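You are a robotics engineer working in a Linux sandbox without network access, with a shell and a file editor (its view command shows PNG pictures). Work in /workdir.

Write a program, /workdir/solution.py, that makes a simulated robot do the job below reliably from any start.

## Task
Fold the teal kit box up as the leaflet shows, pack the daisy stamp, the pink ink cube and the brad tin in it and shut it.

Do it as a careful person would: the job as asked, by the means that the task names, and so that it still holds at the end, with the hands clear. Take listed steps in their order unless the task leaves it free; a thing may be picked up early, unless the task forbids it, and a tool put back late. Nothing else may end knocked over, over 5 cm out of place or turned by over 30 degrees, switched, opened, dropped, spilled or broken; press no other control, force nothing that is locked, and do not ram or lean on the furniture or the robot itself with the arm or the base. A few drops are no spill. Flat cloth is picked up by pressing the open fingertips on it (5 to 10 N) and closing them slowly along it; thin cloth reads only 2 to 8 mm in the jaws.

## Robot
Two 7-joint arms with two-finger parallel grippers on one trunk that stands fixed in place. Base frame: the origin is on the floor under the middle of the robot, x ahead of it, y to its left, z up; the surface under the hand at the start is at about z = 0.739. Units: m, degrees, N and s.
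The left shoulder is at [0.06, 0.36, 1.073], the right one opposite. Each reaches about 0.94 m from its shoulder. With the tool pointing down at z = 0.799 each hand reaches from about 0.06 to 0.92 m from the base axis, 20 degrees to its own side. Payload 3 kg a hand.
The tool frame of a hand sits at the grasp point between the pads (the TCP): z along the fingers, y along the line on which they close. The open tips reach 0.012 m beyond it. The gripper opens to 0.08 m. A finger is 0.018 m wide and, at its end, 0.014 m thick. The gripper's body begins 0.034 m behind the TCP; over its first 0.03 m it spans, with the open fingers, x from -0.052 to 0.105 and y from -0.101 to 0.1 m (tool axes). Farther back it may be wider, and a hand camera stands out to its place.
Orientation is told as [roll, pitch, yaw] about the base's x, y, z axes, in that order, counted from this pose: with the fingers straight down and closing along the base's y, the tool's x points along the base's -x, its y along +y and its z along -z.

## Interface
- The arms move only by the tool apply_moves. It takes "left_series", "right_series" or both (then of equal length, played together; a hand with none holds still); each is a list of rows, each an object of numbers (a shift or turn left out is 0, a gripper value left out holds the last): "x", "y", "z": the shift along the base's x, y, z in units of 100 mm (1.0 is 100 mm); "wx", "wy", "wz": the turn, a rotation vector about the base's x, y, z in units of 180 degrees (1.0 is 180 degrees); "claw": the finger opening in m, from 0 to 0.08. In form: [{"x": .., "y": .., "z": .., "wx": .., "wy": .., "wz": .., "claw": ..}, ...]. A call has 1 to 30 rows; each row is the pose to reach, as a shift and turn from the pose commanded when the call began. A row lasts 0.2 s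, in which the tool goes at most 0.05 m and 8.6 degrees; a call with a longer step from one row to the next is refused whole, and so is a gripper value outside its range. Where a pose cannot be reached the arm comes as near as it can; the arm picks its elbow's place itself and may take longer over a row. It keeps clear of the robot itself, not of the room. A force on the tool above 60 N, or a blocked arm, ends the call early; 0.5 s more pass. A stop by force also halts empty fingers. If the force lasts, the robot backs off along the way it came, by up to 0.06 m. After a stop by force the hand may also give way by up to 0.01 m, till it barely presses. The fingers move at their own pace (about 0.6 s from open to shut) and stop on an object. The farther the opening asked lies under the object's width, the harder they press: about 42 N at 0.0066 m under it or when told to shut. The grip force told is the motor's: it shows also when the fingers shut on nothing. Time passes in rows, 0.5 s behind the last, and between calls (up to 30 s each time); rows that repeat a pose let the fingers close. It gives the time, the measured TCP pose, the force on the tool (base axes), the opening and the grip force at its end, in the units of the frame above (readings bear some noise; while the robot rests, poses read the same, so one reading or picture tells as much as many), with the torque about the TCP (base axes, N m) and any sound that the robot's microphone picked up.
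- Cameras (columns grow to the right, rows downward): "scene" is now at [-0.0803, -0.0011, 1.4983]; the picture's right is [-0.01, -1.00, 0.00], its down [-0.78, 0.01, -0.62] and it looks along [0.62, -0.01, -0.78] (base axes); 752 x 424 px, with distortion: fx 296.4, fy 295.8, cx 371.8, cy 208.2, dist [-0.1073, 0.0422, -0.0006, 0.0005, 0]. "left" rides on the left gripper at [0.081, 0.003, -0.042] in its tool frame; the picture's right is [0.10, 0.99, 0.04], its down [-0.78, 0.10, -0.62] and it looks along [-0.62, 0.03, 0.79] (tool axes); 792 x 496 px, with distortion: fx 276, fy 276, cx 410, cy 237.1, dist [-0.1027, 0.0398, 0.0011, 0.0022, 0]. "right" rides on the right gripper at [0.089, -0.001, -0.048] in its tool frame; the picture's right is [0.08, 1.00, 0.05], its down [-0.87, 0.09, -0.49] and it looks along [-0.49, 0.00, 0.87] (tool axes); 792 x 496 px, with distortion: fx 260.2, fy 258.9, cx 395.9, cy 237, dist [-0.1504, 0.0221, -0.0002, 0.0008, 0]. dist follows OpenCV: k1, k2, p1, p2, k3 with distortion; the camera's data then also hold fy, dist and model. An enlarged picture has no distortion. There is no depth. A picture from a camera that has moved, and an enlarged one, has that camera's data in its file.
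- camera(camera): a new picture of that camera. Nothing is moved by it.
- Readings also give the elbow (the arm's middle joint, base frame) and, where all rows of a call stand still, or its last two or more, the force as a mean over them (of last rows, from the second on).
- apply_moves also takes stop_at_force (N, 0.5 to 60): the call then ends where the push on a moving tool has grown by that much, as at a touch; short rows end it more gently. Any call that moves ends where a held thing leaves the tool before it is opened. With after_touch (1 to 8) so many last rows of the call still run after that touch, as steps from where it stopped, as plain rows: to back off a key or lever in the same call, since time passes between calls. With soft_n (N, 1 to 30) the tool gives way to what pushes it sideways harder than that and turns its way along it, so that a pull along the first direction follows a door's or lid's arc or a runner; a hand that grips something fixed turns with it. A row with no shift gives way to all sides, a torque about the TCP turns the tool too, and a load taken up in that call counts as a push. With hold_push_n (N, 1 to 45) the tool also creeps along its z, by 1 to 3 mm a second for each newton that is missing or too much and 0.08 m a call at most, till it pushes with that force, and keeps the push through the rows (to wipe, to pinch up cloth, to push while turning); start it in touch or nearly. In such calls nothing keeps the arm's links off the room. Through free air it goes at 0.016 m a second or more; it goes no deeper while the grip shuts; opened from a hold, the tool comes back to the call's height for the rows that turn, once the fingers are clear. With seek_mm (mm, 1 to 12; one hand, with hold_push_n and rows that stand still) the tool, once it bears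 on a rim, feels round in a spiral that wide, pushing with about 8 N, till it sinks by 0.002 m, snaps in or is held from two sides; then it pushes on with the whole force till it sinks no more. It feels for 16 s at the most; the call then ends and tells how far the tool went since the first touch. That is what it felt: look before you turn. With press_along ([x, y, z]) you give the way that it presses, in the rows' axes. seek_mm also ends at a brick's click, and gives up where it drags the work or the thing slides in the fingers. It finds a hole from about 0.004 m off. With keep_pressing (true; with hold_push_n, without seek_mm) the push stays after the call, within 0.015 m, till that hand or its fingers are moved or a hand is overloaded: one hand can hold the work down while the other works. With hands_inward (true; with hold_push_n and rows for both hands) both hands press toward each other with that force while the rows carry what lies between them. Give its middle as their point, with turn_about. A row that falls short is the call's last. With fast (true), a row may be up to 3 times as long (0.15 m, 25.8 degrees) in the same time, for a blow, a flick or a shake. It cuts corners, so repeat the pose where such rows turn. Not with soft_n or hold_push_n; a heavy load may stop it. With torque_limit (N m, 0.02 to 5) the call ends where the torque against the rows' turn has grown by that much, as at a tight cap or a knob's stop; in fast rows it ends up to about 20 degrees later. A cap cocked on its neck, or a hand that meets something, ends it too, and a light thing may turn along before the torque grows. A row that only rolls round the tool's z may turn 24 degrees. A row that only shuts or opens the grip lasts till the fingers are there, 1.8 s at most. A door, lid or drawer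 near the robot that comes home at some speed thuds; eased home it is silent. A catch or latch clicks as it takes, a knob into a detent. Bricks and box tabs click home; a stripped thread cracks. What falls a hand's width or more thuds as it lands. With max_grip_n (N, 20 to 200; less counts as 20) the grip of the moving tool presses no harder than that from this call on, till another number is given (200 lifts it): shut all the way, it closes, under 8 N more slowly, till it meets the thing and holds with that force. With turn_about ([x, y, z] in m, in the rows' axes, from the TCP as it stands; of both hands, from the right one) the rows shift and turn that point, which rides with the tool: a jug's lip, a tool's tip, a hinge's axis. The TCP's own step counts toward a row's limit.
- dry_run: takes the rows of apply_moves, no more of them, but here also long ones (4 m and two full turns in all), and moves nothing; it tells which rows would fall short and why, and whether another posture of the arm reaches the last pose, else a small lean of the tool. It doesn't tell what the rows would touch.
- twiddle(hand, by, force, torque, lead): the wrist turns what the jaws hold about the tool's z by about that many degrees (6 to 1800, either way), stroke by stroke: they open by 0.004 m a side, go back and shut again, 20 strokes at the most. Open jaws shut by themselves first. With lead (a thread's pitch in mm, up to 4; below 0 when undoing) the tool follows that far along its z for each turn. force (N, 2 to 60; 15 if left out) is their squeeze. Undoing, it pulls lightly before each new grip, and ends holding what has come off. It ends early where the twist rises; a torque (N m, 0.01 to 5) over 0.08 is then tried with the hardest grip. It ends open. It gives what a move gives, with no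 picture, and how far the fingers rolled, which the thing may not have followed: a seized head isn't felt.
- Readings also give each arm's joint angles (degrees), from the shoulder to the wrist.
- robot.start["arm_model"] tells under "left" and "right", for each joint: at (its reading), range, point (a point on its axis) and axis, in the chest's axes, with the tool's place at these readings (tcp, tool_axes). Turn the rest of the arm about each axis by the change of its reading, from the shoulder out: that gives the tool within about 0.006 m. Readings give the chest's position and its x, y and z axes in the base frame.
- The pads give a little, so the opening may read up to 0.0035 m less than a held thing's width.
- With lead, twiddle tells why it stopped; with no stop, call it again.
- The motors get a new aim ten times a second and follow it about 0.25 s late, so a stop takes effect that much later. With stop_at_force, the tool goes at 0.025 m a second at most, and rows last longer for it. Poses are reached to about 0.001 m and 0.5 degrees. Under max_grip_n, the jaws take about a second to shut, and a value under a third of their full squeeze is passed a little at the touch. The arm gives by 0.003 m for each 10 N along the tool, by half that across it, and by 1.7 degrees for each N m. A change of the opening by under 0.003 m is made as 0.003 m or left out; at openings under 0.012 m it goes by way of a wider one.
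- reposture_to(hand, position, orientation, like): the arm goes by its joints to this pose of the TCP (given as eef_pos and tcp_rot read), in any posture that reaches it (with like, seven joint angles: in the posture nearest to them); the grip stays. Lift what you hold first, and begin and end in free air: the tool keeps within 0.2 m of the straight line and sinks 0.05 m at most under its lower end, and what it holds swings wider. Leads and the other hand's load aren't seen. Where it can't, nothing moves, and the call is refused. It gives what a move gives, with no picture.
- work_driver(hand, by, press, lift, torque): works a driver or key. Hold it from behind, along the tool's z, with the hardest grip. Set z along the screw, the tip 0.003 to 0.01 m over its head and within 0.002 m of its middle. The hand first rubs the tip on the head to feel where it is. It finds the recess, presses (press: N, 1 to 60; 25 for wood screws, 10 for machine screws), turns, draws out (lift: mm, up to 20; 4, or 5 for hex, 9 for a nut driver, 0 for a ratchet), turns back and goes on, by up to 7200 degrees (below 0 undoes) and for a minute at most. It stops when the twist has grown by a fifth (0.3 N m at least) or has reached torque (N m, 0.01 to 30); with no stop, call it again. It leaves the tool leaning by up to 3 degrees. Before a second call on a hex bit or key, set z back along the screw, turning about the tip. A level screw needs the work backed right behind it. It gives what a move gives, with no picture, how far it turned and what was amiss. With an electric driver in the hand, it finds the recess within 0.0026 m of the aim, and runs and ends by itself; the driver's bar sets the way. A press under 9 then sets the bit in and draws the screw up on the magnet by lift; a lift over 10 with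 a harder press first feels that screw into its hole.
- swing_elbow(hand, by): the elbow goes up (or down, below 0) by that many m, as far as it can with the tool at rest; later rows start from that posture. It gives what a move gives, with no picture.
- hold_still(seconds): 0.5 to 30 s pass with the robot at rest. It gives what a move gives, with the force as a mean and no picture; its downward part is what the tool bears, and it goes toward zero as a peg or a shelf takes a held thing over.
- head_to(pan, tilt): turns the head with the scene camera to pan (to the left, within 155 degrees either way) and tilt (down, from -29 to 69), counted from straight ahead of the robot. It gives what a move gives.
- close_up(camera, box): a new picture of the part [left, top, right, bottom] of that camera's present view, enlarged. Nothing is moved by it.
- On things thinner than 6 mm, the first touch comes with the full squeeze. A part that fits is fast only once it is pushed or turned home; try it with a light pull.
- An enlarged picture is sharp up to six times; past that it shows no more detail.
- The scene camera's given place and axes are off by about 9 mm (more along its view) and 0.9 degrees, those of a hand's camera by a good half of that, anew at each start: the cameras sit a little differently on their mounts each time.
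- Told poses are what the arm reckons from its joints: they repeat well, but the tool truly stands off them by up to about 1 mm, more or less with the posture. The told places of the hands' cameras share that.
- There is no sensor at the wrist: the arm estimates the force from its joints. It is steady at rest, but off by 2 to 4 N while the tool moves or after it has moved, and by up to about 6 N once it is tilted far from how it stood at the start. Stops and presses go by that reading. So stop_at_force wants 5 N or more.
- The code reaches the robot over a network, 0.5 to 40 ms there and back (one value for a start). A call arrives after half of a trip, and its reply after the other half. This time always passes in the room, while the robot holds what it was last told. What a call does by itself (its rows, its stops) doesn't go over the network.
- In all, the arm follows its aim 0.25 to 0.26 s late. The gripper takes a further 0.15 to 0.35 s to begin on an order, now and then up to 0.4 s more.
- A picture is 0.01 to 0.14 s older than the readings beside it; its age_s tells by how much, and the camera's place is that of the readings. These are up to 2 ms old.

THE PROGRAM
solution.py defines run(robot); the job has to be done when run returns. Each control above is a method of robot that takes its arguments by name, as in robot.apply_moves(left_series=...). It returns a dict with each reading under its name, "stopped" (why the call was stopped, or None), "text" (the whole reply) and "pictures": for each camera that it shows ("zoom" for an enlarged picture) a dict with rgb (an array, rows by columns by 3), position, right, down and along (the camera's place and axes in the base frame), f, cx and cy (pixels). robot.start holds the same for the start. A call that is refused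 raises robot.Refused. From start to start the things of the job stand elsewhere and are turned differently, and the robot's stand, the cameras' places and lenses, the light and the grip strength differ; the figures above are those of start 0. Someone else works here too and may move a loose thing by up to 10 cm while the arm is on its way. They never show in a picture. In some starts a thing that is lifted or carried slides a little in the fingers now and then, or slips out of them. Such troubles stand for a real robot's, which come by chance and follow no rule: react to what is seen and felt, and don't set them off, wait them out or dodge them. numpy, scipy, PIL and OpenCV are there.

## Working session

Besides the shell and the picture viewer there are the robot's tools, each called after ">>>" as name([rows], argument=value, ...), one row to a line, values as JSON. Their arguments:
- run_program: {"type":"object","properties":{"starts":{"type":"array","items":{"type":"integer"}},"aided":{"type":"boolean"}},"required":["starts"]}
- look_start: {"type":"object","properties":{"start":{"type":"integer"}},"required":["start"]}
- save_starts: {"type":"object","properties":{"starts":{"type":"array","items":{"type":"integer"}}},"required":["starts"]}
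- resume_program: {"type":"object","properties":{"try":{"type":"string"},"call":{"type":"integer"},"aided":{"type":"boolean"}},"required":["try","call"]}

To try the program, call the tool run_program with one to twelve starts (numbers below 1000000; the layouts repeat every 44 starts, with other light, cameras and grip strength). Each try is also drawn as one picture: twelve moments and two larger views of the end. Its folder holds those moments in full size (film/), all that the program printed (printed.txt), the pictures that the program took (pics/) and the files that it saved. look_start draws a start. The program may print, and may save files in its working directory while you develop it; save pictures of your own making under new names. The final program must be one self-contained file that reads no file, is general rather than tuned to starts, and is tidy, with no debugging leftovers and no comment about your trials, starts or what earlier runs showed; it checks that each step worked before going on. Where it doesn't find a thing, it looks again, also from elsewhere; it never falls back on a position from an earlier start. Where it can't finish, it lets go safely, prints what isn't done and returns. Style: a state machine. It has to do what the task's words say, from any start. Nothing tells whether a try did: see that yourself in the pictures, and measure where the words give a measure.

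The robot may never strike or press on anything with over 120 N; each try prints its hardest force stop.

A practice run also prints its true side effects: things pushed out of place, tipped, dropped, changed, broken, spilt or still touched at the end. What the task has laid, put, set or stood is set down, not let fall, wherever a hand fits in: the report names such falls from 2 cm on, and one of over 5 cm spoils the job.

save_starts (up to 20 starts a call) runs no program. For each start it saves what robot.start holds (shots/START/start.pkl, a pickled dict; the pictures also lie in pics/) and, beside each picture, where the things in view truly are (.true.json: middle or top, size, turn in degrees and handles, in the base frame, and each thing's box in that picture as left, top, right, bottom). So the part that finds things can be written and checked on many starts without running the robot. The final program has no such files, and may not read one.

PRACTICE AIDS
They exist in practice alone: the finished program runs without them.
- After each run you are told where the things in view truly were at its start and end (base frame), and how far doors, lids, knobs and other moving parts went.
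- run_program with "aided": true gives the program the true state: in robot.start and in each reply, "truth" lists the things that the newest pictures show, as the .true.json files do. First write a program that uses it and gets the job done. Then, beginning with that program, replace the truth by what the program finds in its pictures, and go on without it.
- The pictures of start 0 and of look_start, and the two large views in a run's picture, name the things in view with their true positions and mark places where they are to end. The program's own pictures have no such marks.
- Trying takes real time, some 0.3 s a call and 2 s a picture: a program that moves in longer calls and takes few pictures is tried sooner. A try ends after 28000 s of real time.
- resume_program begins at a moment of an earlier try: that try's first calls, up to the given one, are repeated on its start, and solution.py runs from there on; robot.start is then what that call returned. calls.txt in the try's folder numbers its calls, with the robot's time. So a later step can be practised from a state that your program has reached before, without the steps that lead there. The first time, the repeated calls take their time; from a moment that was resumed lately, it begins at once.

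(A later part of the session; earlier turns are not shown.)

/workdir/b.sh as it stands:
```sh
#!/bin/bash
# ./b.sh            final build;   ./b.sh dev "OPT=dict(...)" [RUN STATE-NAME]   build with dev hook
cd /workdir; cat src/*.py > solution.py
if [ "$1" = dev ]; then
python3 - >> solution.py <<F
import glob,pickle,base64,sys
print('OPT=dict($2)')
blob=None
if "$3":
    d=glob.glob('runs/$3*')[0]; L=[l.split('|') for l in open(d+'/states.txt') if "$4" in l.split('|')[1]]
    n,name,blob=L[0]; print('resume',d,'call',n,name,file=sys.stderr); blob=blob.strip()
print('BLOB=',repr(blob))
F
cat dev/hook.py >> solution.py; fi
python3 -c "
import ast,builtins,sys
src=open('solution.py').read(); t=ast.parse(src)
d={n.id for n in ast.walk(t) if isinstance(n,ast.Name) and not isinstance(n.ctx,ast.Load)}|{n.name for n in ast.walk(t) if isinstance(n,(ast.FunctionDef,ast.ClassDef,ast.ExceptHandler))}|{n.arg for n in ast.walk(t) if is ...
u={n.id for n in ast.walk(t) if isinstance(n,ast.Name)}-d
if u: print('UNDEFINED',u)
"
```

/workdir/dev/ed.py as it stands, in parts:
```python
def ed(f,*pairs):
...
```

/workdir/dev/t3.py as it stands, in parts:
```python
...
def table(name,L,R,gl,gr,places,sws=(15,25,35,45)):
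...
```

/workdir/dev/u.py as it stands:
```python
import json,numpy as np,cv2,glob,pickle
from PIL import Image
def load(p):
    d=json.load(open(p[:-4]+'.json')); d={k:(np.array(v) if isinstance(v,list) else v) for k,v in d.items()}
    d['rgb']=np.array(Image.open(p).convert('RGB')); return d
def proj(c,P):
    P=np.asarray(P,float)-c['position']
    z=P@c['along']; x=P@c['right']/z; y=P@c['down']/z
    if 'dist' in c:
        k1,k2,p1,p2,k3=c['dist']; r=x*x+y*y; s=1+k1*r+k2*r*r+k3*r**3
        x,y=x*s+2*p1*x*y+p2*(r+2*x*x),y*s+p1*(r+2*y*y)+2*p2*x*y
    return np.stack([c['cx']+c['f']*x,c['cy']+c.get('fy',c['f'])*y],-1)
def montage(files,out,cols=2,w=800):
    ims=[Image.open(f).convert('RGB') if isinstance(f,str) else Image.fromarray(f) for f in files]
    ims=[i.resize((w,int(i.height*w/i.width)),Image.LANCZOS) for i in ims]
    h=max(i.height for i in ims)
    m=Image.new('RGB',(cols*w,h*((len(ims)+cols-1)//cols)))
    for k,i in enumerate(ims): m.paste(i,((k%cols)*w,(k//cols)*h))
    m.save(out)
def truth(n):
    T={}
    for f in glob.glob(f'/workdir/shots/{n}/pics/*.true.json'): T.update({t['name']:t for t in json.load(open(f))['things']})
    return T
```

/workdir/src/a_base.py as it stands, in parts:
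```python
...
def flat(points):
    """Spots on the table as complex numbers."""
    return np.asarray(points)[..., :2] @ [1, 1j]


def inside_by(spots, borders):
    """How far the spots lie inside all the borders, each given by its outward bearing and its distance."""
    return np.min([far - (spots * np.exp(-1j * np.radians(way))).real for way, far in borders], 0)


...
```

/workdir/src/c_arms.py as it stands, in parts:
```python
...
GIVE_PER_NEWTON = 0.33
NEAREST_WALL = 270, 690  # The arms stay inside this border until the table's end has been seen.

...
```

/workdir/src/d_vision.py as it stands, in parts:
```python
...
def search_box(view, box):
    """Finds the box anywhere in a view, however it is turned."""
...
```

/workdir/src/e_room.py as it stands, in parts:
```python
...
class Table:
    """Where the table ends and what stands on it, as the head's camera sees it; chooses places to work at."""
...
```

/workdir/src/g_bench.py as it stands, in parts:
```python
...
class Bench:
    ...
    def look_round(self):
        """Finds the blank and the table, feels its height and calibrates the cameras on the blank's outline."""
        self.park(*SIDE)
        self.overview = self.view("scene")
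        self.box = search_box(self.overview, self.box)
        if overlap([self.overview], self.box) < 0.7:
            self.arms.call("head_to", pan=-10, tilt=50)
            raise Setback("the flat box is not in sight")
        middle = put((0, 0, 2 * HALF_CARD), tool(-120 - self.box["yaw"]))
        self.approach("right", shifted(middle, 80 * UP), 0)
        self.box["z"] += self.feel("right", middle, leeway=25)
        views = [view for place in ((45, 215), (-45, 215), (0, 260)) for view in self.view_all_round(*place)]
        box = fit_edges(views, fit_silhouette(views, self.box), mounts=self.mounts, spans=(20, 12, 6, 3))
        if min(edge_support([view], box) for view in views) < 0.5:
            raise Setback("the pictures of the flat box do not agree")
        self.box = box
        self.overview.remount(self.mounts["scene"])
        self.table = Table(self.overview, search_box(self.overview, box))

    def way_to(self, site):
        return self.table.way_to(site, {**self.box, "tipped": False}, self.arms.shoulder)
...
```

```bash
cd /workdir && cat src/h_job.py
```

```text
# ---------------------------------------------------------------------------------------------- folding

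SIDES_SITE = Site((-120, -100, -80), {hand: [(s * 130, 190), (s * 190, 0), (s * 74, -118)] for hand, s in SIDE.items()},
                  FLOOR + mirrored([(165, 0), (100, 230)]), mirrored([(175, 0)]))
FRONT_SITE = Site((-200, -175, -145), {"left": [(-52, -220), (-105, -110), (-52, -57)], "right": [(0, 180), (115, 0)]},
                  FLOOR + [(0, 140), (-52, -200)], [(-52, -210), (-52, -245)])
BACK_SITE = Site((-150, -135, -110), {"right": [(0, -68), (0, 300)]}, FLOOR + [(0, 200)], [(0, 400)])
LID_SITE = Site((-130, -105, -60), {"left": [(-80, 200), (-170, 212)], "right": [(170, 212), (45, 350), (0, -68)]},
                mirrored([(150, 212), (45, 320), (60, 0)]), mirrored([(162, 212), (45, 335)]) + [(45, 385)])
PACK_SITE = Site((-195, -183, -180), {"left": mirrored([(55, 0)]), "right": [(55, 300), (55, 200)]},
                 mirrored([(110, -100), (110, 100)]), [(0, 470), (0, -100)])
SPREAD = 34.0


def rising(angle):
    """The way that starts along the box's y and is turned up by the angle."""
    return np.array([0, cosd(angle), sind(angle)])


def front_grasp(tilt=0.0):
    """The grasp on the front wall while the tray is tilted back about the back wall's crease."""
    return compose(pivot(BACK_HINGE, rx(-tilt)), (np.array([0, FRONT_Y, 30.0]), tool(0)))


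def front_finger(point, lean=0.0, aside=0.0, inner=False):
    """Puts the outer or the inner edge of the left hand's leading fingertip at a point, in line with the left tab."""
    axes = rx(lean) @ tool(180, aside)
    edge = (-SPREAD / 2 if inner else SPREAD / 2 + FINGER) * np.sign(axes[1, 1])
    return put(np.add(point, (-52, 0, 0)), axes, (5 * (aside > 0), edge, TIP))


def on_inner_wall(front, top, far, off=HALF_CARD):
    """A point on the outside of the inner wall, with the front wall and the wall's top folded by these angles."""
    return (np.array([0, -71.6, HALF_CARD]) + 49.1 * rising(180 - front) + 6.7 * rising(180 - front - top / 2)
            + far * rising(180 - front - top) + off * rising(270 - front - top))


def on_lid(slope):
    """The open right hand pushes the lid, which rises at the slope; at last its rear finger backs the back wall."""
    wall, far = np.interp(slope, [30, 45, 90, 125], [30, 40, 70, 90]), np.interp(slope, [90, 128, 152, 180], [122, 85, 70, 73])
    point = BACK_HINGE + WALL * rising(wall) + far * rising(slope) + HALF_CARD * rising(slope - 90)
    if slope < 152:
        lean = np.interp(slope, [40, 90, 128, 152], [25, 42, 42, 38])
    else:
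        lean = np.degrees(np.arccos(min((73.6 - point[1]) / 80, 0.96)))
    return put(point, rx(-lean) @ tool(0), (0, np.interp(180 - slope - lean, [-6, 6], [40, 40 + FINGER]), TIP))


def on_flap(slope, fold):
    """The left fingertips on the outside of the flap, folded that far under the lid."""
    point = BACK_HINGE + WALL * UP + LID * rising(slope) + 28 * rising(slope + fold) + 5.5 * rising(slope + fold - 90)
    return put_corner(np.maximum(point, (0, -np.inf, 66)), tool(90, -58), (0, 1, 0))


class Folder(Bench):
    """The folds of the leaflet."""

    def catch_edge(self, hand, beside):
        """Sets the back of a finger firmly against a flat edge; beside gives its pose by distance and height."""
        self.go(hand, [beside(7, 40), beside(7, 4)], step=25)
        self.go(hand, [beside(5, 0.3), beside(-7, 0.3)], step=1.3)
        if length(self.arms.force(hand)[:2]) < 5:
            raise Setback("the finger did not catch the edge of the card")

    def crease(self, hand, name, along, top, holder, sideways=False):
        """Folds a panel up from the table to the top angle and holds it there, so that the crease sets.

        The back of a finger first catches the panel's edge and lifts it; the finger then goes under it and pushes.
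        """
        panel = PANELS[name]
        out = np.cross(UP, np.append(panel.axis, 0))
        hinge = np.append(panel.hinge, 0) + along * np.abs(np.append(panel.axis, 0))
        width = ((panel.outline - hinge) @ out).max()

        def back(far, height, lean=0.0):
            axes = turn(lean * np.cross(UP, out)) @ tool(0 if sideways else -90)
            return put_back(hinge + far * out + height * UP, axes, -out)

        def tip(far, height, lean=12.0):
            if sideways:
                return back(far, height, 0.8 * lean)
            return put_corner(hinge + far * out + height * UP, tool(bearing(out), lean), -out)

        def arc(angle, far, off):
            return far * cosd(angle) + off * sind(angle), HALF_CARD + far * sind(angle) - off * cosd(angle)

        def lifting(angle, short):
            return back(*arc(angle, width - short, 1.2), np.interp(angle, [0, 25, 70], [0, 3, 15]))

        def pushing(angle):
            lean, depth = np.interp(angle, [90, 130], [12, 26]), np.interp(angle, [50, 100], [8, 11])
            far, height = np.add(arc(angle, width, HALF_CARD), arc(max(angle, 90 - lean), -depth, rounding))
            return tip(far, max(height - HALF_CARD, rounding + 3.5), lean)

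        rounding = 0 if sideways else 4
        self.approach(hand, back(width + 8, 75), 0, [back(width, 0), tip(width, 8), pushing(top), tip(45, 75)])
        self.glance(hand)
        hinge = hinge + UP * self.feel(hand, back(width + 8, 0))
        self.go(hand, back(width + (8 if sideways else 30), 75))
        self.hold(HAND[-SIDE[hand]], *holder)
        self.box["lid"] = 0
        self.glance(hand)
        if self.box[name] < 22:
            self.catch_edge(hand, lambda off, height: back(width + off, height))
            self.go(hand, [lifting(min(angle, 60), 8.5) for angle in (2, 4, 7, *range(10, 86, 5))])
            self.go(hand, [lifting(48, 6), lifting(36, 2), lifting(28, -4), back(width + 10, 16)])
        self.go(hand, [tip(width + 10, 16), tip(width + 10, rounding + 6), tip(width + 10, rounding + 4)])
        self.go(hand, [tip(width + 5, rounding + 3.5), *map(pushing, np.linspace(18, top, 22))])
        self.arms.wait(8)
        self.go(hand, [*map(pushing, np.linspace(top, 0.45 * top, 10)), tip(45, 75)])
        self.box[name] = 0.6 * top

    def raise_side(self, hand):
        s = SIDE[hand]
        if max(self.box["left side"], self.box["right side"]) < 10:
            self.slide_blank(SIDES_SITE)
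        self.crease(hand, f"{hand} side", 0, 138, ((-25 * s, 0, 3), tool(90 + 90 * s, 10), 60))

    def turn_ears(self, hand):
        """Takes each ear of a side between the fingers and turns it far enough round to spring back square."""
        s, ends = SIDE[hand], {-1: f"{hand} front ear", 1: f"{hand} back ear"}
        lean = 90 - self.box[f"{hand} side"]

        def fork(e, angle, up=0):
            axes = ry(s * np.interp(angle, [0, 70, 140], [lean, 5, 0])) @ rz(s * e * angle)
            return compose((np.array([s * 86.5, e * 68.2, HALF_CARD]), axes),
                           (np.array([0, e * 44, 40 + up]), tool(90 - 90 * s - 90 * s * e)))

        if abs(wrap(self.box["yaw"] - SIDES_SITE.yaws[1])) > 35:
            self.drag_to(SIDES_SITE)
        self.hold(HAND[-s], (-96 * s, 190, 3), tool(90 + 90 * s, 16), 56, 24)
        for e, name in ends.items():
            start = self.box[name]
            if start < 82:
                self.rise(hand)
                self.approach(hand, fork(e, start, 45), 36, [fork(e, 75), fork(e, 150)])
                self.glance(hand)
                self.go(hand, fork(e, start), step=20)
                self.arms.grip(hand, 5)
                self.go(hand, [fork(e, angle) for angle in np.linspace(start, 150, 24)])
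                self.arms.wait(9)
                self.go(hand, [fork(e, angle) for angle in np.linspace(150, 88, 10)])
                self.arms.grip(hand, 30)
                self.go(hand, fork(e, 88, 50))
                self.box[name] = 88

    def lift_front(self):
        """Bends the far end of the front wall up from the table, so that a finger gets under it."""
        def lifting(front, far):
            return front_finger(on_inner_wall(front, min(20, 2 * front), far, 1.2) + ground * UP, front / 8)

        self.drag_to(FRONT_SITE)
        self.approach("left", front_finger((0, -186, 75)), SPREAD, [front_finger((0, -186, 0))])
        self.glance("left")
        ground = self.feel("left", front_finger((0, -186, 0)))
        self.go("left", front_finger((0, -186, 75)))
        self.hold("right", (0, 135, 3), tool(90, 12), 80)
        self.glance("left")
        self.catch_edge("left", lambda off, height: front_finger((0, -178 - off, ground + height)))
        self.go("left", [lifting(min(front, 30), 42) for front in (0.6, 1.4, *np.arange(2.5, 43, 2.5))])
        self.go("left", [lifting(22, 45), lifting(15, 50), lifting(12, 56), front_finger((0, -188, 25))])
        self.box.update({"front": 2, "top": 9})

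    def lock_front(self):
        """Raises the front wall, rolls it over the ears and presses its tabs into the slots.

        Meanwhile the right hand bears on the back ears and draws them together, which brings the sides upright.
        """
        def astride(y, height):
            return put((-50, y, height), tool(180))

        def rolling(front, top, off=HALF_CARD):
            lean = np.clip((front + top - 140) / 3, 0, 15)
            return front_finger(on_inner_wall(front, top, max(42 - 0.15 * front, 36.5), off), max(lean, 3), lean)

        if self.locked:
            self.arms.clicks = self.box["inner"] = 0
            self.survey("front", "top")
        self.drag_to(FRONT_SITE)
        start, rolled = self.box["front"], self.box["top"] + 12
        inside = [front_finger((0, -74, height), 15, 15, inner=True) for height in (36, 14)]
        self.approach("left", front_finger((0, -188, 75)), SPREAD, [inside[-1], astride(-61, 10)])
        self.glance("left")
        self.hold("right", (0, 77, RIM - 1), tool(90, 10), 80, 20)
        self.arms.press("right", 28, gap=72, rows=6)
        if start < 25:
            self.go("left", [front_finger((0, *yz)) for yz in ((-188, 25), (-188, 8), (-185, 5), (-174, 5))], step=25)
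            self.go("left", [rolling(a, max(min(25, 2 * a), 5 + a / 2)) for a in np.linspace(4, 90, 20)])
        else:
            self.go("left", [rolling(start, rolled, off) for off in (40, 15)], step=25)
            self.go("left", [rolling(a, max(rolled, 5 + a / 2)) for a in np.linspace(start, 90, 12)])
        self.go("left", [rolling(90, max(a, rolled)) for a in range(55, 96, 5)])
        self.go("left", inside, step=2)
        self.rise("right")
        self.go("left", astride(-74 + SPREAD / 2, 18), step=3, swing=4)
        self.go("left", astride(-61, 18), 25)
        self.go("left", astride(-61, 10), step=2)
        for height in (10, 3, 10, 3):
            self.go("left", astride(-66, height), 0, step=1)
            self.arms.grip("left", 0)
            if self.arms.gap("left") < 6:
                raise Setback("the front wall did not come up with the finger")
            if self.arms.gap("left") < 11:
                self.arms.grip("left", 0, force=20)
                for force in (18, 31, 43):
                    if not self.locked:
                        self.arms.press("left", force, rows=7, keep=False)
                self.go("left", astride(-66, 8), step=3)
            self.arms.grip("left", 24)
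            if self.locked:
                self.box["front"] = 90
                return
        self.go("left", astride(-50, 25), 60, step=3)
        raise Setback("the tabs did not click into their slots")

    def tilt_tray(self, start, end):
        self.go("right", [shifted(front_grasp(tilt), -0.7 * sind(tilt) * UP) for tilt in np.linspace(start, end, 18)])

    def raise_back(self):
        """Creases the back wall by standing the tray on it, and leaves the tray tilted, with the lid on the table."""
        places = self.way_to(BACK_SITE)
        self.pinch(front_grasp(), [self.moved(front_grasp(tilt), places[-1]) for tilt in (0, 45, 88)])
        self.steer({"right": front_grasp()}, places)
        self.tilt_tray(0, 88)
        self.arms.wait(8)
        self.tilt_tray(88, 0)
        self.box["back"] = 44
        self.steer({"right": front_grasp()}, self.way_to(LID_SITE))
        self.tilt_tray(0, 44)
        self.box["tipped"] = True
        self.unpinch(front_grasp(44))

    def fold_wing(self, hand):
        s = SIDE[hand]
        self.crease(hand, f"{hand} wing", 212, 153, ((-35 * s, 200, 3), tool(90 + 90 * s, 12), 20))

    def fold_flap(self):
        self.crease("right", "flap", 45, 104, ((-35, 205, 3), tool(180, 12), 20), sideways=True)

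    def set_upright(self):
        tilt = self.box["back"] * self.box["tipped"]
        places = self.way_to(PACK_SITE)
        self.pinch(front_grasp(tilt), [front_grasp(), self.moved(front_grasp(), places[-1])])
        self.tilt_tray(tilt, 0)
        self.box["tipped"] = False
        self.steer({"right": front_grasp()}, places)
        self.unpinch(front_grasp())

    def shut(self):
        """The left hand holds the tray and then tucks the flap in while the right hand brings the lid down."""
        def over_front(y, height):
            return put_corner((0, y, height), tool(90, -58), -UP)

        start, fold = self.box["back"] + self.box["lid"] - 8, min(self.box["flap"], 54) - 16
        self.hold("left", (0, FRONT_Y, RIM), tool(90, -58), 40, 18)
        self.approach("right", shifted(on_lid(start), (0, 35, 60)), 80, [on_lid(slope) for slope in (90, 150, 180)])
        self.go("right", [shifted(on_lid(start), (0, 35, 0)), on_lid(start)], step=20)
        self.go("right", [on_lid(slope) for slope in np.linspace(start, 128, 16)])
        self.go("right", [on_lid(slope) for slope in np.linspace(128, 151, 12)])
        self.go("left", over_front(FRONT_Y, 64), step=3)
        self.go("left", [over_front(-125, 64), shifted(on_flap(151, fold), (0, -45, 8))], step=15)
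        self.go("left", [on_flap(151, angle) for angle in np.linspace(fold, 108, 12)], step=6)
        self.arms.move({"right": [self.world(on_lid(slope)) for slope in (153, 156, 159)],
                        "left": [self.world(on_flap(slope, 108)) for slope in (153, 156, 159)]})
        if self.go("right", [on_lid(slope) for slope in (161, 164, 167, 170)], guard=18):
            self.go("right", on_lid(145), step=5)
            raise Setback("the flap did not go in")
        self.go("left", shifted(on_flap(159, 108), (0, -40, 10)))
        self.go("right", [on_lid(slope) for slope in np.linspace(170, 181, 7)], guard=25)
        self.arms.wait(8)
        self.go("right", shifted(on_lid(180), (0, 15, 80)), step=20)
        self.box.update({"back": 90, "lid": 90, "flap": 90, "left wing": 90, "right wing": 90})
```

```bash
cd /workdir && cat src/i_pack.py src/j_run.py; cat dev/hook.py; cat dev/t8.py
```

```text
# ---------------------------------------------------------------------------------------------- packing

Grasp = namedtuple("Grasp", "pose width outline")
TRAY = oblong(173, 137)
GRIP_HEIGHT, CARRY_LIFT, HOVER_LIFT, PLAY = 20.5, 57.0, 70.0, 14.0


class Job(Folder):
    """Adds the packing to the folds. The left hand packs."""

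    def off_tray(self, points):
        return outside_by(flat(points), TRAY @ rz(self.box["yaw"]).T + box_frame(self.box)[0])

    def ground(self, place):
        """The point of the table, the board or the tray's floor under the place."""
        rise = BOARD_HEIGHT * (outside_by(flat(place), self.table.board) < 0) + 3 * (self.off_tray(place) < 0)
        return np.append(place[:2], self.box["z"] + rise)

    def look_for(self, name):
        """Looks down on the board, and from there on toward the box, until the good shows; notes all it sees."""
        board, box = self.ground(self.table.board.mean(0)), box_frame(self.box)[0]
        self.goods.pop(name, None)
        self.rise("left")
        for share, camera in ((0, 90), (0.4, 20), (0.9, 90), (-0.3, 45), (0, 135), (1.3, 45)):
            spot = board + share * (box - board)
            self.arms.take_posture("left", self.roomy("left", *put(spot + 260 * UP, tool(camera, -27), (81, 0, -42))))
            self.arms.grip("left", 80)
            view = self.view("left")
            seen = {each: find_good(view, each, spot, 230) for each in GOODS if each not in self.packed}
            self.goods.update({each: found for each, found in seen.items() if found.score > 0.2})
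            if name in self.goods:
                return
        raise Setback(f"the {name} is not in sight")

    def room(self, name, grasp, pose):
        """The room round the open fingers and the good between them if the grasp stood at the pose."""
        def pads(thick):
            pad = around(oblong(18, thick), 4) + [0, (grasp.width + PLAY + thick) / 2, 0]
            return np.r_[pad, -pad, around(grasp.outline, 5)] @ pose[1].T + pose[0]

        others = [outside_by(flat(pads(FINGER)), found.corners) for each, found in self.goods.items() if each != name]
        return np.concatenate([np.abs(self.off_tray(pads(26))) - 3, *others]).min()

    def slot(self, name, grasp):
        """The pose that sets the good down in the tray, with room round it and near its own slot."""
        axes = tool(self.box["yaw"] + 180 * (grasp.pose[1][0, 0] > 0))
        spots = sorted(itertools.product(range(-60, 61, 4), range(-16, 17, 8)),
                       key=lambda spot: np.hypot(spot[0] - GOODS[name].slot, spot[1]))
        poses = [(self.world((np.append(spot, 3 + GRIP_HEIGHT), axes))[0], axes) for spot in spots]
        return max(poses, key=lambda pose: min(round(self.room(name, grasp, pose)), 4))

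    def grasp(self, name, camera):
        found, axes = self.goods[name], tool(camera)
        outline = (found.corners - found.place) @ axes
        return Grasp((self.ground(found.place) + GRIP_HEIGHT * UP, axes), np.ptp(outline[:, 1]), outline)

    def choose_grasp(self, name):
        def merit(grasp):
            hand = np.array([(0, 105, 0), (0, -105, 0), (110, 0, 0)]) @ grasp.pose[1].T + grasp.pose[0]
            room = min(self.room(name, grasp._replace(outline=grasp.outline / 9), grasp.pose),
                       inside_by(flat(hand), [self.table.leaflet]).min())
            home = box_frame(self.box)[0], tool(self.box["yaw"] + 180 * (grasp.pose[1][0, 0] > 0))
            ease = self.arms.best_posture("left", [shifted(pose, HOVER_LIFT * UP) for pose in (grasp.pose, home)])[0]
            return 3 * min(room, 8) + min(ease, 10) + ease / 10 + grasp.width / 4

        turns = range(0, 360, 90 if GOODS[name].turns > 1 else 20)
        return max((self.grasp(name, self.goods[name].yaw + angle) for angle in turns), key=merit)

    def check_below(self, name, place):
        """Finds the good exactly from where the left hand hovers over it."""
        self.arms.wait(0.5)
        self.goods[name] = find_good(self.view("left"), name, self.ground(place), 14)
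        if self.goods[name].score < 0.2:
            raise Setback(f"the {name} is not under the hand")

    def pick(self, name):
        grasp = self.choose_grasp(name)
        hover, home = (self.local(shifted(pose, HOVER_LIFT * UP)) for pose in (grasp.pose, self.slot(name, grasp)))
        self.approach("left", hover, 80, [home])
        self.check_below(name, grasp.pose[0])
        camera = bearing(grasp.pose[1][:, 0])
        grasp = self.grasp(name, camera + wrap(4 * (self.goods[name].yaw - camera)) / 4 * (GOODS[name].turns > 1))
        self.arms.move({"left": shifted(grasp.pose, 22 * UP)}, {"left": grasp.width + PLAY}, step=15)
        if self.arms.lower("left", grasp.pose) > 4:
            raise Setback(f"the fingers met something on their way to the {name}")
        self.arms.grip("left", 0)
        if not -14 < self.arms.gap("left") - grasp.width < 2:
            raise Setback(f"the fingers did not close squarely on the {name}")
        return grasp

    def set_down(self, name, grasp, pose):
        """Carries the good over the pose and lowers it until it stands. Tells whether it stood where it should."""
        self.arms.move({"left": [shifted(end, (self.box["z"] + 3 + GRIP_HEIGHT + CARRY_LIFT - end[0][2]) * UP)
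                                 for end in (self.arms.pose("left"), pose)]}, step=30)
        above = self.arms.gap("left") > 15 and self.arms.lower("left", shifted(pose, -3 * UP))
        if self.arms.gap("left") < 15:
            raise Setback(f"the {name} slipped out of the fingers")
        if above > 13:
            return False
        self.arms.grip("left", grasp.width + PLAY - 3)
        self.arms.move({"left": shifted(pose, HOVER_LIFT * UP)}, step=15)
        return True

    def pack(self, name):
        self.park("right")
        self.look_for(name)
        grasp = self.pick(name)
        slot = self.slot(name, grasp)
        if not self.set_down(name, grasp, slot):
            self.set_down(name, grasp, grasp.pose)
            raise Setback(f"something is in the way of the {name}")
        self.arms.grip("left", 80)
        self.check_below(name, slot[0])
        self.packed.add(name)


# ---------------------------------------------------------------------------------------------- the state machine

Step = namedtuple("Step", "action creases reached")
MOST_TRIES, MOST_SETBACKS = 6, 25
NO_WAY_BACK = ("turn the left ears in", "raise the back wall", "pack the daisy stamp")


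def steps_of(job):
    """The steps in the leaflet's order: what is done, which creases are then measured, and when to go on."""
    def folding(action, least, *creases, also=()):
        return Step(action, creases + also, lambda: min(job.box[name] for name in creases) > least)

    def lifted():
        return job.box["front"] > 25 or on_inner_wall(job.box["front"], job.box["top"], 50)[2] > 9

    def shut():
        return job.box["back"] > 82 and job.box["back"] + job.box["lid"] > 174 and job.box["flap"] > 60

    return {
        "find the box": Step(job.look_round, (), lambda: job.table is not None),
        **{f"raise the {hand} side": folding(partial(job.raise_side, hand), 74, f"{hand} side") for hand in SIDE},
        **{f"turn the {hand} ears in": folding(partial(job.turn_ears, hand), 79, f"{hand} front ear",
                                               f"{hand} back ear", also=(f"{hand} side",)) for hand in SIDE},
        "lift the front edge": Step(job.lift_front, ("front", "top"), lifted),
        "lock the front wall": Step(job.lock_front, ("front", "top", *BACK_EARS),
                                    lambda: job.locked and job.box["front"] > 75),
        "raise the back wall": Step(job.raise_back, REAR,
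                                    lambda: job.box["back"] > 25 and (job.box["tipped"] or job.box["flap"] > 30)),
        **{f"fold the {hand} wing": folding(partial(job.fold_wing, hand), 84, f"{hand} wing", also=REAR)
           for hand in SIDE},
        "fold the flap": folding(job.fold_flap, 30, "flap", also=REAR),
        "set the tray upright": Step(job.set_upright, REAR, lambda: not job.box["tipped"]),
        **{f"pack the {name}": Step(partial(job.pack, name), (), lambda name=name: name in job.packed)
           for name in GOODS},
        "shut the lid": Step(job.shut, (*REAR, "flap"), shut),
    }


def run(robot):
    """Goes round the states act, check and choose; a setback leads by way of let go back to check."""
    job, tries, setbacks = Job(robot), Counter(), 0
    steps = steps_of(job)
    undone, state = list(steps), "act"
    while state != "end":
        try:
            if state == "act":
                tries[undone[0]] += 1
                if undone[0] in NO_WAY_BACK:
                    steps = dict(itertools.dropwhile(lambda step: step[0] != undone[0], steps.items()))
                steps[undone[0]].action()
                state = "check"
            elif state == "let go":
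                job.let_go()
                state = "check" if job.table else "choose"
            elif state == "check":
                job.survey(*steps[undone[0]].creases)
                state = "choose"
            elif state == "choose":
                undone = [name for name, step in steps.items() if not step.reached()]
                state = "act" if undone and tries[undone[0]] < MOST_TRIES else "stand back"
            else:
                job.let_go()
                job.park(*SIDE)
                state = "end"
        except Setback as setback:
            print(f"Setback in the state {state}: {setback}")
            setbacks += 1
            state = "end" if state == "stand back" else "let go" if setbacks < MOST_SETBACKS else "stand back"
    print(f"Not done: {', '.join(undone)}." if undone else "The box is folded, packed and shut.")


# ---- dev hook
import pickle, base64, traceback, time
SH={'right side':'RS','left side':'LS','right front ear':'RFE','left front ear':'LFE','right back ear':'RBE','left back ear':'LBE','front':'FW','top':'WT','inner':'IW','back':'BW','lid':'LID','right wing':'RW','left wing':'LW','flap':'FL'}
TN={**{k:k for k in SH},'front':'front wall','top':'wall top','inner':'inner wall','back':'back wall','right wing':'right lid wing','left wing':'left lid wing','flap':'lid flap'}
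class Quit(BaseException): pass
def say(*a,f='log.txt'): open(f,'a').write(' '.join(str(x) for x in a)+'\n')
def fv(v,d=1): return '('+','.join(f'{x:.{d}f}' for x in v)+')'
class Spy:
    def __init__(s,r):
        s._r=r; s.start=r.start; s.Refused=r.Refused; s.n=0; s.T={}; s.A={}; s.job=None; s.bx=''; s.take(r.start); s.k=0
    def take(s,r):
        for t in r.get('truth') or []:
            o=s.T.get(t['name']); s.T[t['name']]=t
            if o and t['name'] in GOODS and (length(np.subtract(o['centre'],t['centre']))>.003 or abs(o['tilt']-t['tilt'])>3):
                d=np.subtract(t['centre'],r.get('left_eef_pos',[0,0,0]))*1000
                say(s.n,' ',t['name'],fv(np.array(t['centre'])*1000,0),t['yaw'],f"t{t['tilt']}",'rel',fv(d,0),f='trace.txt' if length(d)<25 else 'log.txt')
    def true(s):
        b=s.T.get('teal kit box')
        if not b: return None
        B=flat_blank(b['centre'][0]*1000,b['centre'][1]*1000,s.job.box['z'],b['yaw'])
        for k in SH:
            if 'teal kit box '+TN[k] in s.T: B[k]=s.T['teal kit box '+TN[k]]['now']
        if b['tilt']>4:
            B['tipped']=True; d=rz(B['yaw'])@[0,71.6*(1-cosd(b['tilt'])),0]; B['x']-=d[0]; B['y']-=d[1]
        return B
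    def err(s):
        B=s.true(); b=s.job.box
        return np.r_[(rz(-b['yaw'])@[B['x']-b['x'],B['y']-b['y'],0])[:2],wrap(B['yaw']-b['yaw'])]
    def __getattr__(s,name):
        f=getattr(s._r,name)
        def call(**k):
            r=f(**k); s.n+=1; s.take(r)
            if name in('camera','close_up') or not s.job: return r
            st=[x for x in traceback.extract_stack() if x.name in vars(Job) or x.name in vars(Folder) or x.name in ('look_round','slide_blank','survey')]
            hs=[h for h in SIDE if h+'_series' in k or k.get('hand')==h] or [h for h in SIDE if r[h+'_eef_pos'][2]<.9]
            o,B=box_frame(s.job.box); tb=s.true(); a=bx=''
            if tb:
                A={v:round(tb[k]) for k,v in SH.items()}; a=' '.join(f'{k}={v}' for k,v in A.items() if abs(s.A.get(k,0)-v)>1)
                s.A.update({k:v for k,v in A.items() if abs(s.A.get(k,0)-v)>1}); bx='box'+fv(s.err(),0).replace('-0','0')+(f" t{s.T['teal kit box']['tilt']}" if s.T['teal kit box']['tilt'] else '')
                if bx==s.bx: bx=''
                else: s.bx=bx
            snd=[l[:150] for l in r['text'].split('\n') if any(w in l for w in ('heard','short'))]
            say(s.n,*[r[h+'_joint angles'] for h in SIDE],k.get('like',''),f='joints.txt')
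            say(s.n,f'{st[-1].name[:6]}:{st[-1].lineno}' if st else '',name[:4] if name!='apply_moves' else 'P' if 'hold_push_n' in k else '',
                *[h[0].upper()+fv(B.T@(np.array(r[h+'_eef_pos'])*1000-o))+'F'+fv(B.T@r[h+'_ft_force'],0)+f"g{r[h+'_finger_gap']*1000:.0f}" for h in hs],'|',a,bx,(r['stopped'] or '')[:100],snd or '',f='trace.txt')
            return r
        return call
_run,_states,_init,_survey,_glance,_all=run,steps_of,Bench.__init__,Bench.survey,Bench.glance,Bench.view_all_round
_View=View.__init__
def _view(s,camera,picture,mount): _View(s,camera,picture,mount); s.picture={**picture,'rgb':cv2.imencode('.png',np.asarray(picture['rgb'],np.uint8))[1]}
View.__init__=_view
def keep(tag,job,views,**k):
    spy.k+=1; pickle.dump(dict(pics=[(v.camera,v.picture) for v in views],mounts=job.mounts,box=dict(job.box),true=spy.true(),T=spy.T,**k),open(f'{tag}_{spy.n:03d}.pkl','wb'))
def init(s,robot):
    _init(s,robot); spy.job=s
    if BLOB:
        d=pickle.loads(base64.b64decode(BLOB)); spy.n=d.pop('n'); s.arms.clicks=d.pop('clicks',2*d.pop('locked',0)); s.arms.aim=d.pop('aim'); t=d.pop('table'); s.arms.wall=d.pop('wall'); d['goods']={k:Found(*v) for k,v in d['goods'].items()}
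        s.table=Table.__new__(Table); vars(s.table).update(t); vars(s).update(d); s.overview=s.view('scene')
def report(s,tag,creases=()):
    B=spy.true(); b=s.box
    say(f'#{spy.n}',tag,fv([b[k] for k in PLACE],0) if tag!='glance' else '','err'+fv(spy.err()) if B else '',*[f"{SH[k]}={b[k]:.0f}"+(f"/{B[k]:.0f}" if B else '') for k in SH if k in creases or B and tag!='glance' and abs(B[k]-b[k])>6],f='log.txt' if tag!='glance' or B and np.abs(spy.err()).max()>2.5 else 'trace.txt')
    if B and OPT.get('cheat') and tag!='glance':
        if np.abs(spy.err()).max()>4 or B['tipped']!=b['tipped']: say('  CHEAT place'); b.update({k:B[k] for k in PLACE+('tipped',)})
        for k in SH:
            if abs(B[k]-b[k])>6: say('  CHEAT',k); b[k]=B[k]
def survey(s,*creases):
    spy.creases=creases
    try: _survey(s,*creases)
    except Setback as e:
        say('survey failed',e)
        if not OPT.get('cheat') or 'made out' not in str(e): raise
    report(s,'survey',creases)
def allround(s,*a):
    V=_all(s,*a); keep('cal' if a else 'sv',s,V,creases=vars(spy).get('creases',())); return V
_bview=Bench.view
def bview(s,camera): spy.view=_bview(s,camera); return spy.view
def glance(s,hand):
    b=dict(s.box)
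    try: _glance(s,hand)
    finally: keep('gl',s,[spy.view],before=b)
    report(s,'glance')
_find=find_good
def find_good(view,name,near,reach):
    f=_find(view,name,near,reach); t=spy.T.get(name); keep('gd',spy.job,[view],near=near,reach=reach); k=GOODS[name].turns
    say(f'#{spy.n} find',name,reach,f'{f.score:.2f}',*([fv(f.place[:2]-1000*np.array(t['centre'][:2])),round((f.yaw-t['yaw']+k/2)%k-k/2)] if t else [fv(f.place,0)]),f='trace.txt'); return f
Bench.__init__,Bench.survey,Bench.glance,Bench.view_all_round,Bench.view=init,survey,glance,allround,bview
def steps_of(job):
    def wrapd(name,action):
        def f():
            if name==OPT.get('until'): raise Quit()
            say(f"#{spy.n} {job.arms.reading['clock']:.0f}s == {name}"); say('==',name,f='trace.txt')
            if job.table:
                d={k:v for k,v in vars(job).items() if k not in('arms','overview')}
                d['goods']={k:tuple(v) for k,v in job.goods.items()}
                d.update(n=spy.n,clicks=job.arms.clicks,wall=job.arms.wall,aim=job.arms.aim,table={k:v for k,v in vars(job.table).items() if k not in('view','grid','rgb','off_blank')})
                say(f'{spy.n}|{name}|'+base64.b64encode(pickle.dumps(d)).decode(),f='states.txt')
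            try: return action()
            except Setback as e:
                say(f'#{spy.n} SETBACK',e,[f'{x.name}:{x.lineno}' for x in traceback.extract_tb(e.__traceback__)][1:4])
                if OPT.get('strict'): raise Quit()
                raise
        return f
    return {n:s._replace(action=wrapd(n,s.action)) for n,s in _states(job).items()}
def run(robot):
    global spy
    spy=Spy(robot)
    try: _run(spy)
    except Quit: pass
    except Exception: say(traceback.format_exc())
    B=spy.true(); say(f"#{spy.n} END {spy.job.arms.reading['clock']:.0f}s",*([f'{v}={B[k]:.0f}' for k,v in SH.items()] if B else []))
_go=Bench.go
def go(s,hand,path,gap=None,**k):
    _go(s,hand,path,gap,**k); fr=traceback.extract_stack()[-2]; T=OPT.get('trip',{}); key=round(spy.start['left_eef_pos'][0],4)
    if key in T and T[key] and T[key][0]==fr.lineno: T[key].pop(0); raise Setback('TRIPPED')
Bench.go=go
if OPT.get('extra'): exec(OPT['extra'])
import sys; sys.path.insert(0,'/workdir/dev'); A=sys.argv[1:]; sys.argv=sys.argv[:1]
from mock2 import *
import time
for n in map(int,A):
    m=Mock(n); m.room=ROOMS[n]; job=G['Job'](m); job.box=dict(m.room['box']); T=job.table=G['Table'].__new__(G['Table']); vars(T).update(m.room); T.things=[T.board]; m.worst={}
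    job.box.update({k:90 for k in G['PANELS']},back=40,lid=0,flap=55,x=400,y=-100,yaw=-105); job.box.update(zip(G['PLACE'],job.way_to(G['PACK_SITE'])[-1]))
    job.view=lambda *a:None; TT=truth(n); job.park('left','right')
    def find(v,k,near,reach):
        t=TT[k]; c=job.ground(np.array(t['centre'])*1000) if reach>20 else near; s=np.array(t['size'])*1000; sh=G['disc'](s[0]) if 'tin' in k else G['oblong'](*s[:2])
        return G['Found'](1,c,t['yaw'],c+sh@G['rz'](t['yaw']).T)
    G['find_good']=find; out=[]; cg=job.choose_grasp
    def choose(k):
        g=cg(k); job.arms.gap=lambda h:g.width-4; s=job.slot(k,g); out.append(f"cam{G['bearing'](g.pose[1][:,0]):.0f} w{g.width:.0f} r{job.room(k,g._replace(outline=g.outline/9),g.pose):.0f} s{job.local(s)[0][0]:.0f}/{job.room(k,g,s):.0f}"); TT[k]['yaw2']=TT[k]['yaw']+G['bearing'](s[1][:,0])-G['bearing'](g.pose[1][:,0]); return g
    job.choose_grasp=choose; sd=job.set_down
    def setd(k,*a): TT[k]['yaw']=TT[k]['yaw2']; return sd(k,*a)
    job.set_down=setd; t0=time.time()
    for k in G['GOODS']:
        m.worst={}
        try: job.pack(k)
        except G['Setback'] as e: out.append(str(e))
        out+=[f'[{q} {v[0]} {v[1]}]' for q,v in m.worst.items() if v[0]<LIM[q]]
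    print(n,' | '.join(out))
```

```bash
cd /workdir && export OMP_NUM_THREADS=1 && sed -i 's/T.things=\[T.board\]; m.worst={}/T.things=[T.board]; job.arms.wall=T.wall=(T.end[0],T.end[1]+30); m.worst={}/' dev/t8.py && grep -n "arms.wall\|\.wall" src/*.py && (time timeout 500 python3 dev/t8.py 0 2 3 8 9 13) 2>&1 | tail -20
```

```text
src/c_arms.py:50:        self.wall, self.swing = NEAREST_WALL, 30
src/c_arms.py:66:            self.wall = self.wall[0], max(self.wall[1] - 30, NEAREST_WALL[1] - 60)
src/c_arms.py:196:                               inside_by(flat(bulges), [self.wall]).min(0) - 60])
src/e_room.py:50:        self.wall = self.end[0], self.end[1] + 30
src/e_room.py:93:        room = inside_by(spots, [(180, -180), self.wall, self.leaflet])
src/g_bench.py:45:        place = place + [0, max(170 - inside_by(flat(place), [self.arms.wall]), 0), 0]
0 cam-126 w50 r14 s-52/7 | cam165 w35 r50 s0/15 | cam-67 w43 r161 s52/10
2 cam-145 w38 r35 s-52/6 | cam133 w33 r25 s0/10 | cam111 w43 r163 s52/10
3 cam51 w50 r38 s-52/7 | cam-2 w37 r35 s0/14 | cam-61 w47 r159 s52/8
8 cam116 w50 r17 s-52/7 | cam121 w33 r29 s0/16 | cam-21 w48 r48 s52/8
9 cam160 w50 r18 s-52/7 | cam106 w33 r25 s0/16 | cam-31 w47 r52 s52/8
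13 cam164 w50 r11 s-52/7 | cam-53 w34 r50 s0/16 | cam0 w44 r26 s52/10

real	0m18.834s
user	0m18.376s
sys	0m0.292s
```

```bash
cd /workdir && grep -n "arms.wall" bak/*/*.py dev/mock2.py; python3 -c "
import pickle
R=pickle.load(open('dev/rooms.pkl','rb'))
import numpy as np
for n in sorted(R): print(n, np.round(R[n]['end']), np.round(R[n]['front']), end=' | ')
"
```

```text
bak/src049/g_bench.py:40:        place = place + [0, max(170 - inside_by(flat(place), [self.arms.wall]), 0), 0]
bak/src050/g_bench.py:41:        place = place + [0, max(170 - inside_by(flat(place), [self.arms.wall]), 0), 0]
bak/src052/g_bench.py:40:        place = place + [0, max(170 - inside_by(flat(place), [self.arms.wall]), 0), 0]
dev/mock2.py:51:    m=Mock(n); m.room=ROOMS[n]; job=G['Job'](m); job.box=dict(m.room['box']); T=job.table=G['Table'].__new__(G['Table']); vars(T).update(m.room); T.things=[T.board]; job.arms.wall=T.wall=(T.end[0],T.end[1]+30)
0 [274. 809.] [ 184. -283.] | 1 [269. 781.] [ 179. -310.] | 2 [269. 675.] [ 179. -245.] | 3 [264. 694.] [ 174. -221.] | 4 [267. 751.] [ 177. -242.] | 5 [276. 746.] [ 186. -263.] | 6 [274. 803.] [ 184. -307.] | 7 [275. 741.] [ 185. -243.] | 8 [271. 736.] [ 181. -284.] | 9 [264. 713.] [ 174. -233.] | 10 [273. 757.] [ 183. -396.] | 11 [264. 665.] [ 174. -359.] | 12 [270. 799.] [ 180. -301.] | 13 [267. 748.] [ 177. -235.] | 14 [268. 805.] [ 178. -255.] | 15 [271. 715.] [ 181. -245.] | 16 [270. 783.] [ 180. -223.] | 17 [278. 762.] [ 188. -246.] | 18 [271. 673.] [ 181. -280.] | 19 [275. 688.] [ 185. -205.] | 20 [278. 829.] [ 188. -258.] | 21 [265. 689.] [ 175. -244.] | 22 [266. 793.] [ 176. -231.] | 23 [268. 818.] [ 178. -256.] | 24 [276. 686.] [ 186. -233.] | 25 [274. 680.] [ 184. -253.] | 26 [264. 665.] [ 174. -279.] | 27 [277. 796.] [ 187. -236.] | 28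 [265. 823.] [ 175. -226.] | 29 [272. 794.] [ 182. -230.] | 30 [268. 775.] [ 178. -302.] | 31 [273. 715.] [ 183. -306.] | 32 [274. 777.] [ 184. -426.] | 33 [267. 836.] [ 177. -247.] | 34 [272. 834.] [ 182. -272.] | 35 [274. 700.] [ 184. -282.] | 36 [276. 818.] [ 186. -397.] | 37 [266. 661.] [ 176. -200.] | 38 [275. 817.] [ 185. -259.] | 39 [274. 809.] [ 184. -269.] | 
```

```bash
cd /workdir && cat dev/ed.py; cat mk40.sh; cat dev/mock2.py; cat sb.sh
```

```text
def ed(f,*pairs):
    p='/workdir/'+(f if '/' in f else 'src/'+f.replace('.py','')+'.py'); s=open(p).read()
    for a,b in zip(pairs[::2],pairs[1::2]):
        if isinstance(a,tuple):
            i=s.index(a[0]); j=s.index(a[1],i) if a[1] else len(s); s=s[:i]+b+s[j:]
        elif a not in s: print('MISSING in',f,':',a[:70])
        else: s=s.replace(a,b)
    open(p,'w').write(s)
#!/bin/bash
export OMP_NUM_THREADS=1; cd /workdir
python3 dev/mock2.py "$@" $(seq 0 19) > /tmp/a.txt & python3 dev/mock2.py "$@" $(seq 20 39) > /tmp/b.txt; wait; cat /tmp/a.txt /tmp/b.txt > /tmp/m.txt
"""ideal-perception dry run of the real program: python3 dev/mock2.py [plan] N..."""
import sys; sys.path.insert(0,'/workdir/dev')
import mock as M, numpy as np, pickle, glob, traceback
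from u import truth
G={}; exec(compile(''.join(open(f).read() for f in sorted(glob.glob('/workdir/src/*.py'))),'solution','exec'),G)
ROOMS=pickle.load(open('/workdir/dev/rooms.pkl','rb')); PLAN='plan' in sys.argv
def ik(s,q,p,R,n=10):
    q=q.copy(); mid=s.rng.mean(1); half=(s.rng[:,1]-s.rng[:,0])/2
    for i in range(n):
        p1,R1,P,A=s.fk(q); e=np.r_[p-p1,.3*M.Rot.from_matrix(R@R1.T).as_rotvec()]
        if np.linalg.norm(e)<2e-4: break
        J=np.r_[np.cross(A,p1-P).T,.3*A.T]; Ji=J.T@np.linalg.inv(J@J.T+1e-4*np.eye(6))
        stuck=(np.abs(q-mid)>half-.01)&((Ji@e)*(q-mid)>0); J=J*~stuck; Ji=J.T@np.linalg.inv(J@J.T+1e-4*np.eye(6))
        d=Ji@e+(np.eye(7)-Ji@J)@(-.1*((q-mid)/half)**31)*(i<2); q=np.clip(q+d*min(1,.4/np.abs(d).max()),s.rng[:,0],s.rng[:,1])
    return q,np.linalg.norm(e)*1000
M.Arm.ik=ik
class Mock(M.Mock):
    def play(s,rows):
        s.n+=1; W=s.worst; where='>'.join(f'{f.name[:9]}:{f.lineno}' for f in traceback.extract_stack() if f.filename=='solution' and (f.name in vars(G['Job']) or f.name in vars(G['Folder']) or f.name in vars(G['Bench'])) and f.name!='go')
        def note(k,v,t): W[k]=min(W.get(k,(1e9,'')),(round(float(v)),t+' '+where))
        for i,row in enumerate(rows):
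            for h,(p,R,g) in row.items():
                s.cmd[h]=(p,R); s.g[h]=s.g[h] if g is None else max(g,.007)
                if PLAN: continue
                s.q[h],e=s.arm[h].ik(s.q[h],p,R); note('err',-e,h)
                m=np.degrees(np.minimum(s.q[h]-s.arm[h].rng[:,0],s.arm[h].rng[:,1]-s.q[h])); note('joint',m.min(),f'{h[0]}J{m.argmin()+1}')
            if PLAN or (len(rows)-1-i)%5: continue
            sh={h:M.shape(s.arm[h],s.q[h],s.g[h]) for h in s.arm}
            if np.linalg.norm(sh['left'][1]-sh['right'][1])<380: note('clear',*M.clear(sh['left'],sh['right'],False)); note('link',*M.clear(sh['left'],sh['right'],True))
            for h in sh:
                for n,pts,r in sh[h][0]:
                    if n not in('f1','f2'): note('low',pts[:,2].min()-r-s.z,h[0]+n)
                    note('elbw' if n in('elb','up','fore') else 'wall',G['inside_by'](pts[:,:2]@[1,1j],[s.room['end']]).min()-r+45,h[0]+n)
                    lo=pts[pts[:,2]-r<s.z+250]
                    if len(lo): note('leaf',(G['inside_by'](lo[:,:2]@[1,1j],[s.room['leaflet']])+.25*(lo[:,2]-s.z)).min()-r,h[0]+n)
        s.t+=.2*len(rows)+.5
        if 'v' in sys.argv and not PLAN: print(where[-28:],*[h[0]+str(np.round(1000*s.cmd[h][0]).astype(int))+str(np.degrees(s.q[h]).astype(int)) for h in rows[0]])
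        return s.read()
    def apply_moves(s,**k):
        r=M.Mock.apply_moves(s,**k)
        if 'hold_push_n' in k:
            for h in s.arm:
                if h+'_series' in k: r[h+'_ft_force']=[0,0,k['hold_push_n']]; r[h+'_eef_pos'][2]-=.003; s.cmd[h]=(s.cmd[h][0]-[0,0,.003+.00033*k['hold_push_n']],s.cmd[h][1]); r['text']='heard: click, click'
        return r
    def reposture_to(s,hand,position,orientation,like):
        R=M.Rot.from_euler('xyz',orientation,degrees=True).as_matrix()@M.R0; s.q[hand]=np.radians(like); s.t+=2
        return s.play([{hand:(np.array(position),R,None)}])
ONLY=[a[1:] for a in sys.argv if a[0]=='=']
LIM=dict(err=-1,joint=6,clear=10,link=26,low=10,wall=25,elbw=60,leaf=10)
for n in [int(a) for a in sys.argv[1:] if a.isdigit()]:
    m=Mock(n); m.room=ROOMS[n]; job=G['Job'](m); job.box=dict(m.room['box']); T=job.table=G['Table'].__new__(G['Table']); vars(T).update(m.room); T.things=[T.board]; job.arms.wall=T.wall=(T.end[0],T.end[1]+30)
    job.glance=lambda h:None; job.feel=lambda h,p:job.go(h,p)*0; job.close_up=job.view=lambda *a:None; job.survey=lambda *a:job.view_all_round()
    def catch(*a,f=job.catch_edge):
        try: f(*a)
        except G['Setback']: pass
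        return 0
    job.catch_edge=catch; out=[]; way=T.way_to
    def way_to(site,box,sh):
        P=way(site,box,sh); p=P[-1] if len(P) else np.array([box[k] for k in('x','y','yaw')]); pl=G['placed']; fp=G['footprint'](box)
        t=f"({p[0]:.0f},{p[1]:.0f},{p[2]:.0f})"; r=max(np.abs(pl(w,p)-sh[h][:2]@[1,1j]).max() for h,w in site.wrists.items())
        c=T.clearance(pl(np.r_[fp,site.sweep],p)).min(); su=G['inside_by'](pl(site.support,p),[T.front,T.end]).min(); pc=T.clearance(pl(fp,P[2:])).min() if len(P)>2 else 99
        t+=f'r{r:.0f}'*int(r>735)+f'c{c:.0f}'*int(c<18)+f's{su:.0f}'*int(su<10)+f'p{pc:.0f}'*int(pc<8)
        if not out or out[-1].split(')')[0]!=t.split(')')[0]: out.append(t)
        return P
    T.way_to=way_to; bad=[]; m.worst={}; job.survey()
    for name,st in G['steps_of'](job).items():
        if 'find' in name or 'pack' in name: continue
        m.worst={}; PLAN='plan' in sys.argv or bool(ONLY) and not any(o in name for o in ONLY)
        try: st.action(); job.survey()
        except G['Setback'] as e: bad.append(f'   {name} SETBACK {e}')
        bad+=[f'   {name}: {k} {v[0]} {v[1]}' for k,v in m.worst.items() if v[0]<LIM[k]]
    if bad or not ONLY: print(n,*out,'' if PLAN else f'calls {m.n} t {m.t:.0f}'); [print(b) for b in bad]
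#!/bin/bash
# ./sb.sh RUN : setbacks with the trace line that led to them
for d in /workdir/runs/$1*; do echo ${d##*/}; grep SETBACK $d/log.txt | while read n rest; do n=${n#\#}
echo "  $n $(echo $rest | cut -c9-45) $(echo $rest | grep -o "\[.*" | tr -d "' ") :: $(grep "^$n " $d/trace.txt | head -1 | cut -d' ' -f3- | sed 's/stopped.*//; s/  */ /g' | cut -c1-110)"; done; done
```

```bash
cd /workdir && cp -r src bak/src053pre && cat > /tmp/e.py <<'F'
from ed import ed
ed('c_arms',
"NEAREST_WALL = 270, 690  # The arms stay inside this border until the table's end has been seen.",
"ELBOW_ROOM = 270, 690  # A border to the right that the arms keep within even where no wall has been seen.",
"        self.wall, self.swing = NEAREST_WALL, 30\n", "        self.walls, self.shyness, self.swing = [ELBOW_ROOM], 0, 30\n",
"            self.wall = self.wall[0], max(self.wall[1] - 30, NEAREST_WALL[1] - 60)\n        return reply\n",
"            self.shyness = min(self.shyness + 30, 60)\n        return reply\n\n    def off_wall(self, points):\n        return inside_by(flat(points), self.walls) - self.shyness\n",
"inside_by(flat(bulges), [self.wall]).min(0) - 60", "self.off_wall(bulges).min(0) - 60")
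ed('g_bench', "max(170 - inside_by(flat(place), [self.arms.wall]), 0)", "max(170 - self.arms.off_wall(place), 0)",
"        self.table = Table(self.overview, search_box(self.overview, box))\n", "        self.table = Table(self.overview, search_box(self.overview, box))\n        self.arms.walls.append(self.table.wall)\n")
ed('dev/mock2.py', "job.arms.wall=T.wall=(T.end[0],T.end[1]+30)", "T.wall=(T.end[0],T.end[1]+30); job.arms.walls.append(T.wall)")
ed('dev/t8.py', "job.arms.wall=T.wall=(T.end[0],T.end[1]+30)", "T.wall=(T.end[0],T.end[1]+30); job.arms.walls.append(T.wall)")
ed('dev/hook.py', "s.arms.wall=d.pop('wall');", "d.pop('wall',0); s.arms.walls.append(t['wall']);", "wall=job.arms.wall,", "")
F
cd dev && PYTHONPATH=. python3 /tmp/e.py && cd .. && ./b.sh dev "cheat=0"
```

```text
(no output)
```

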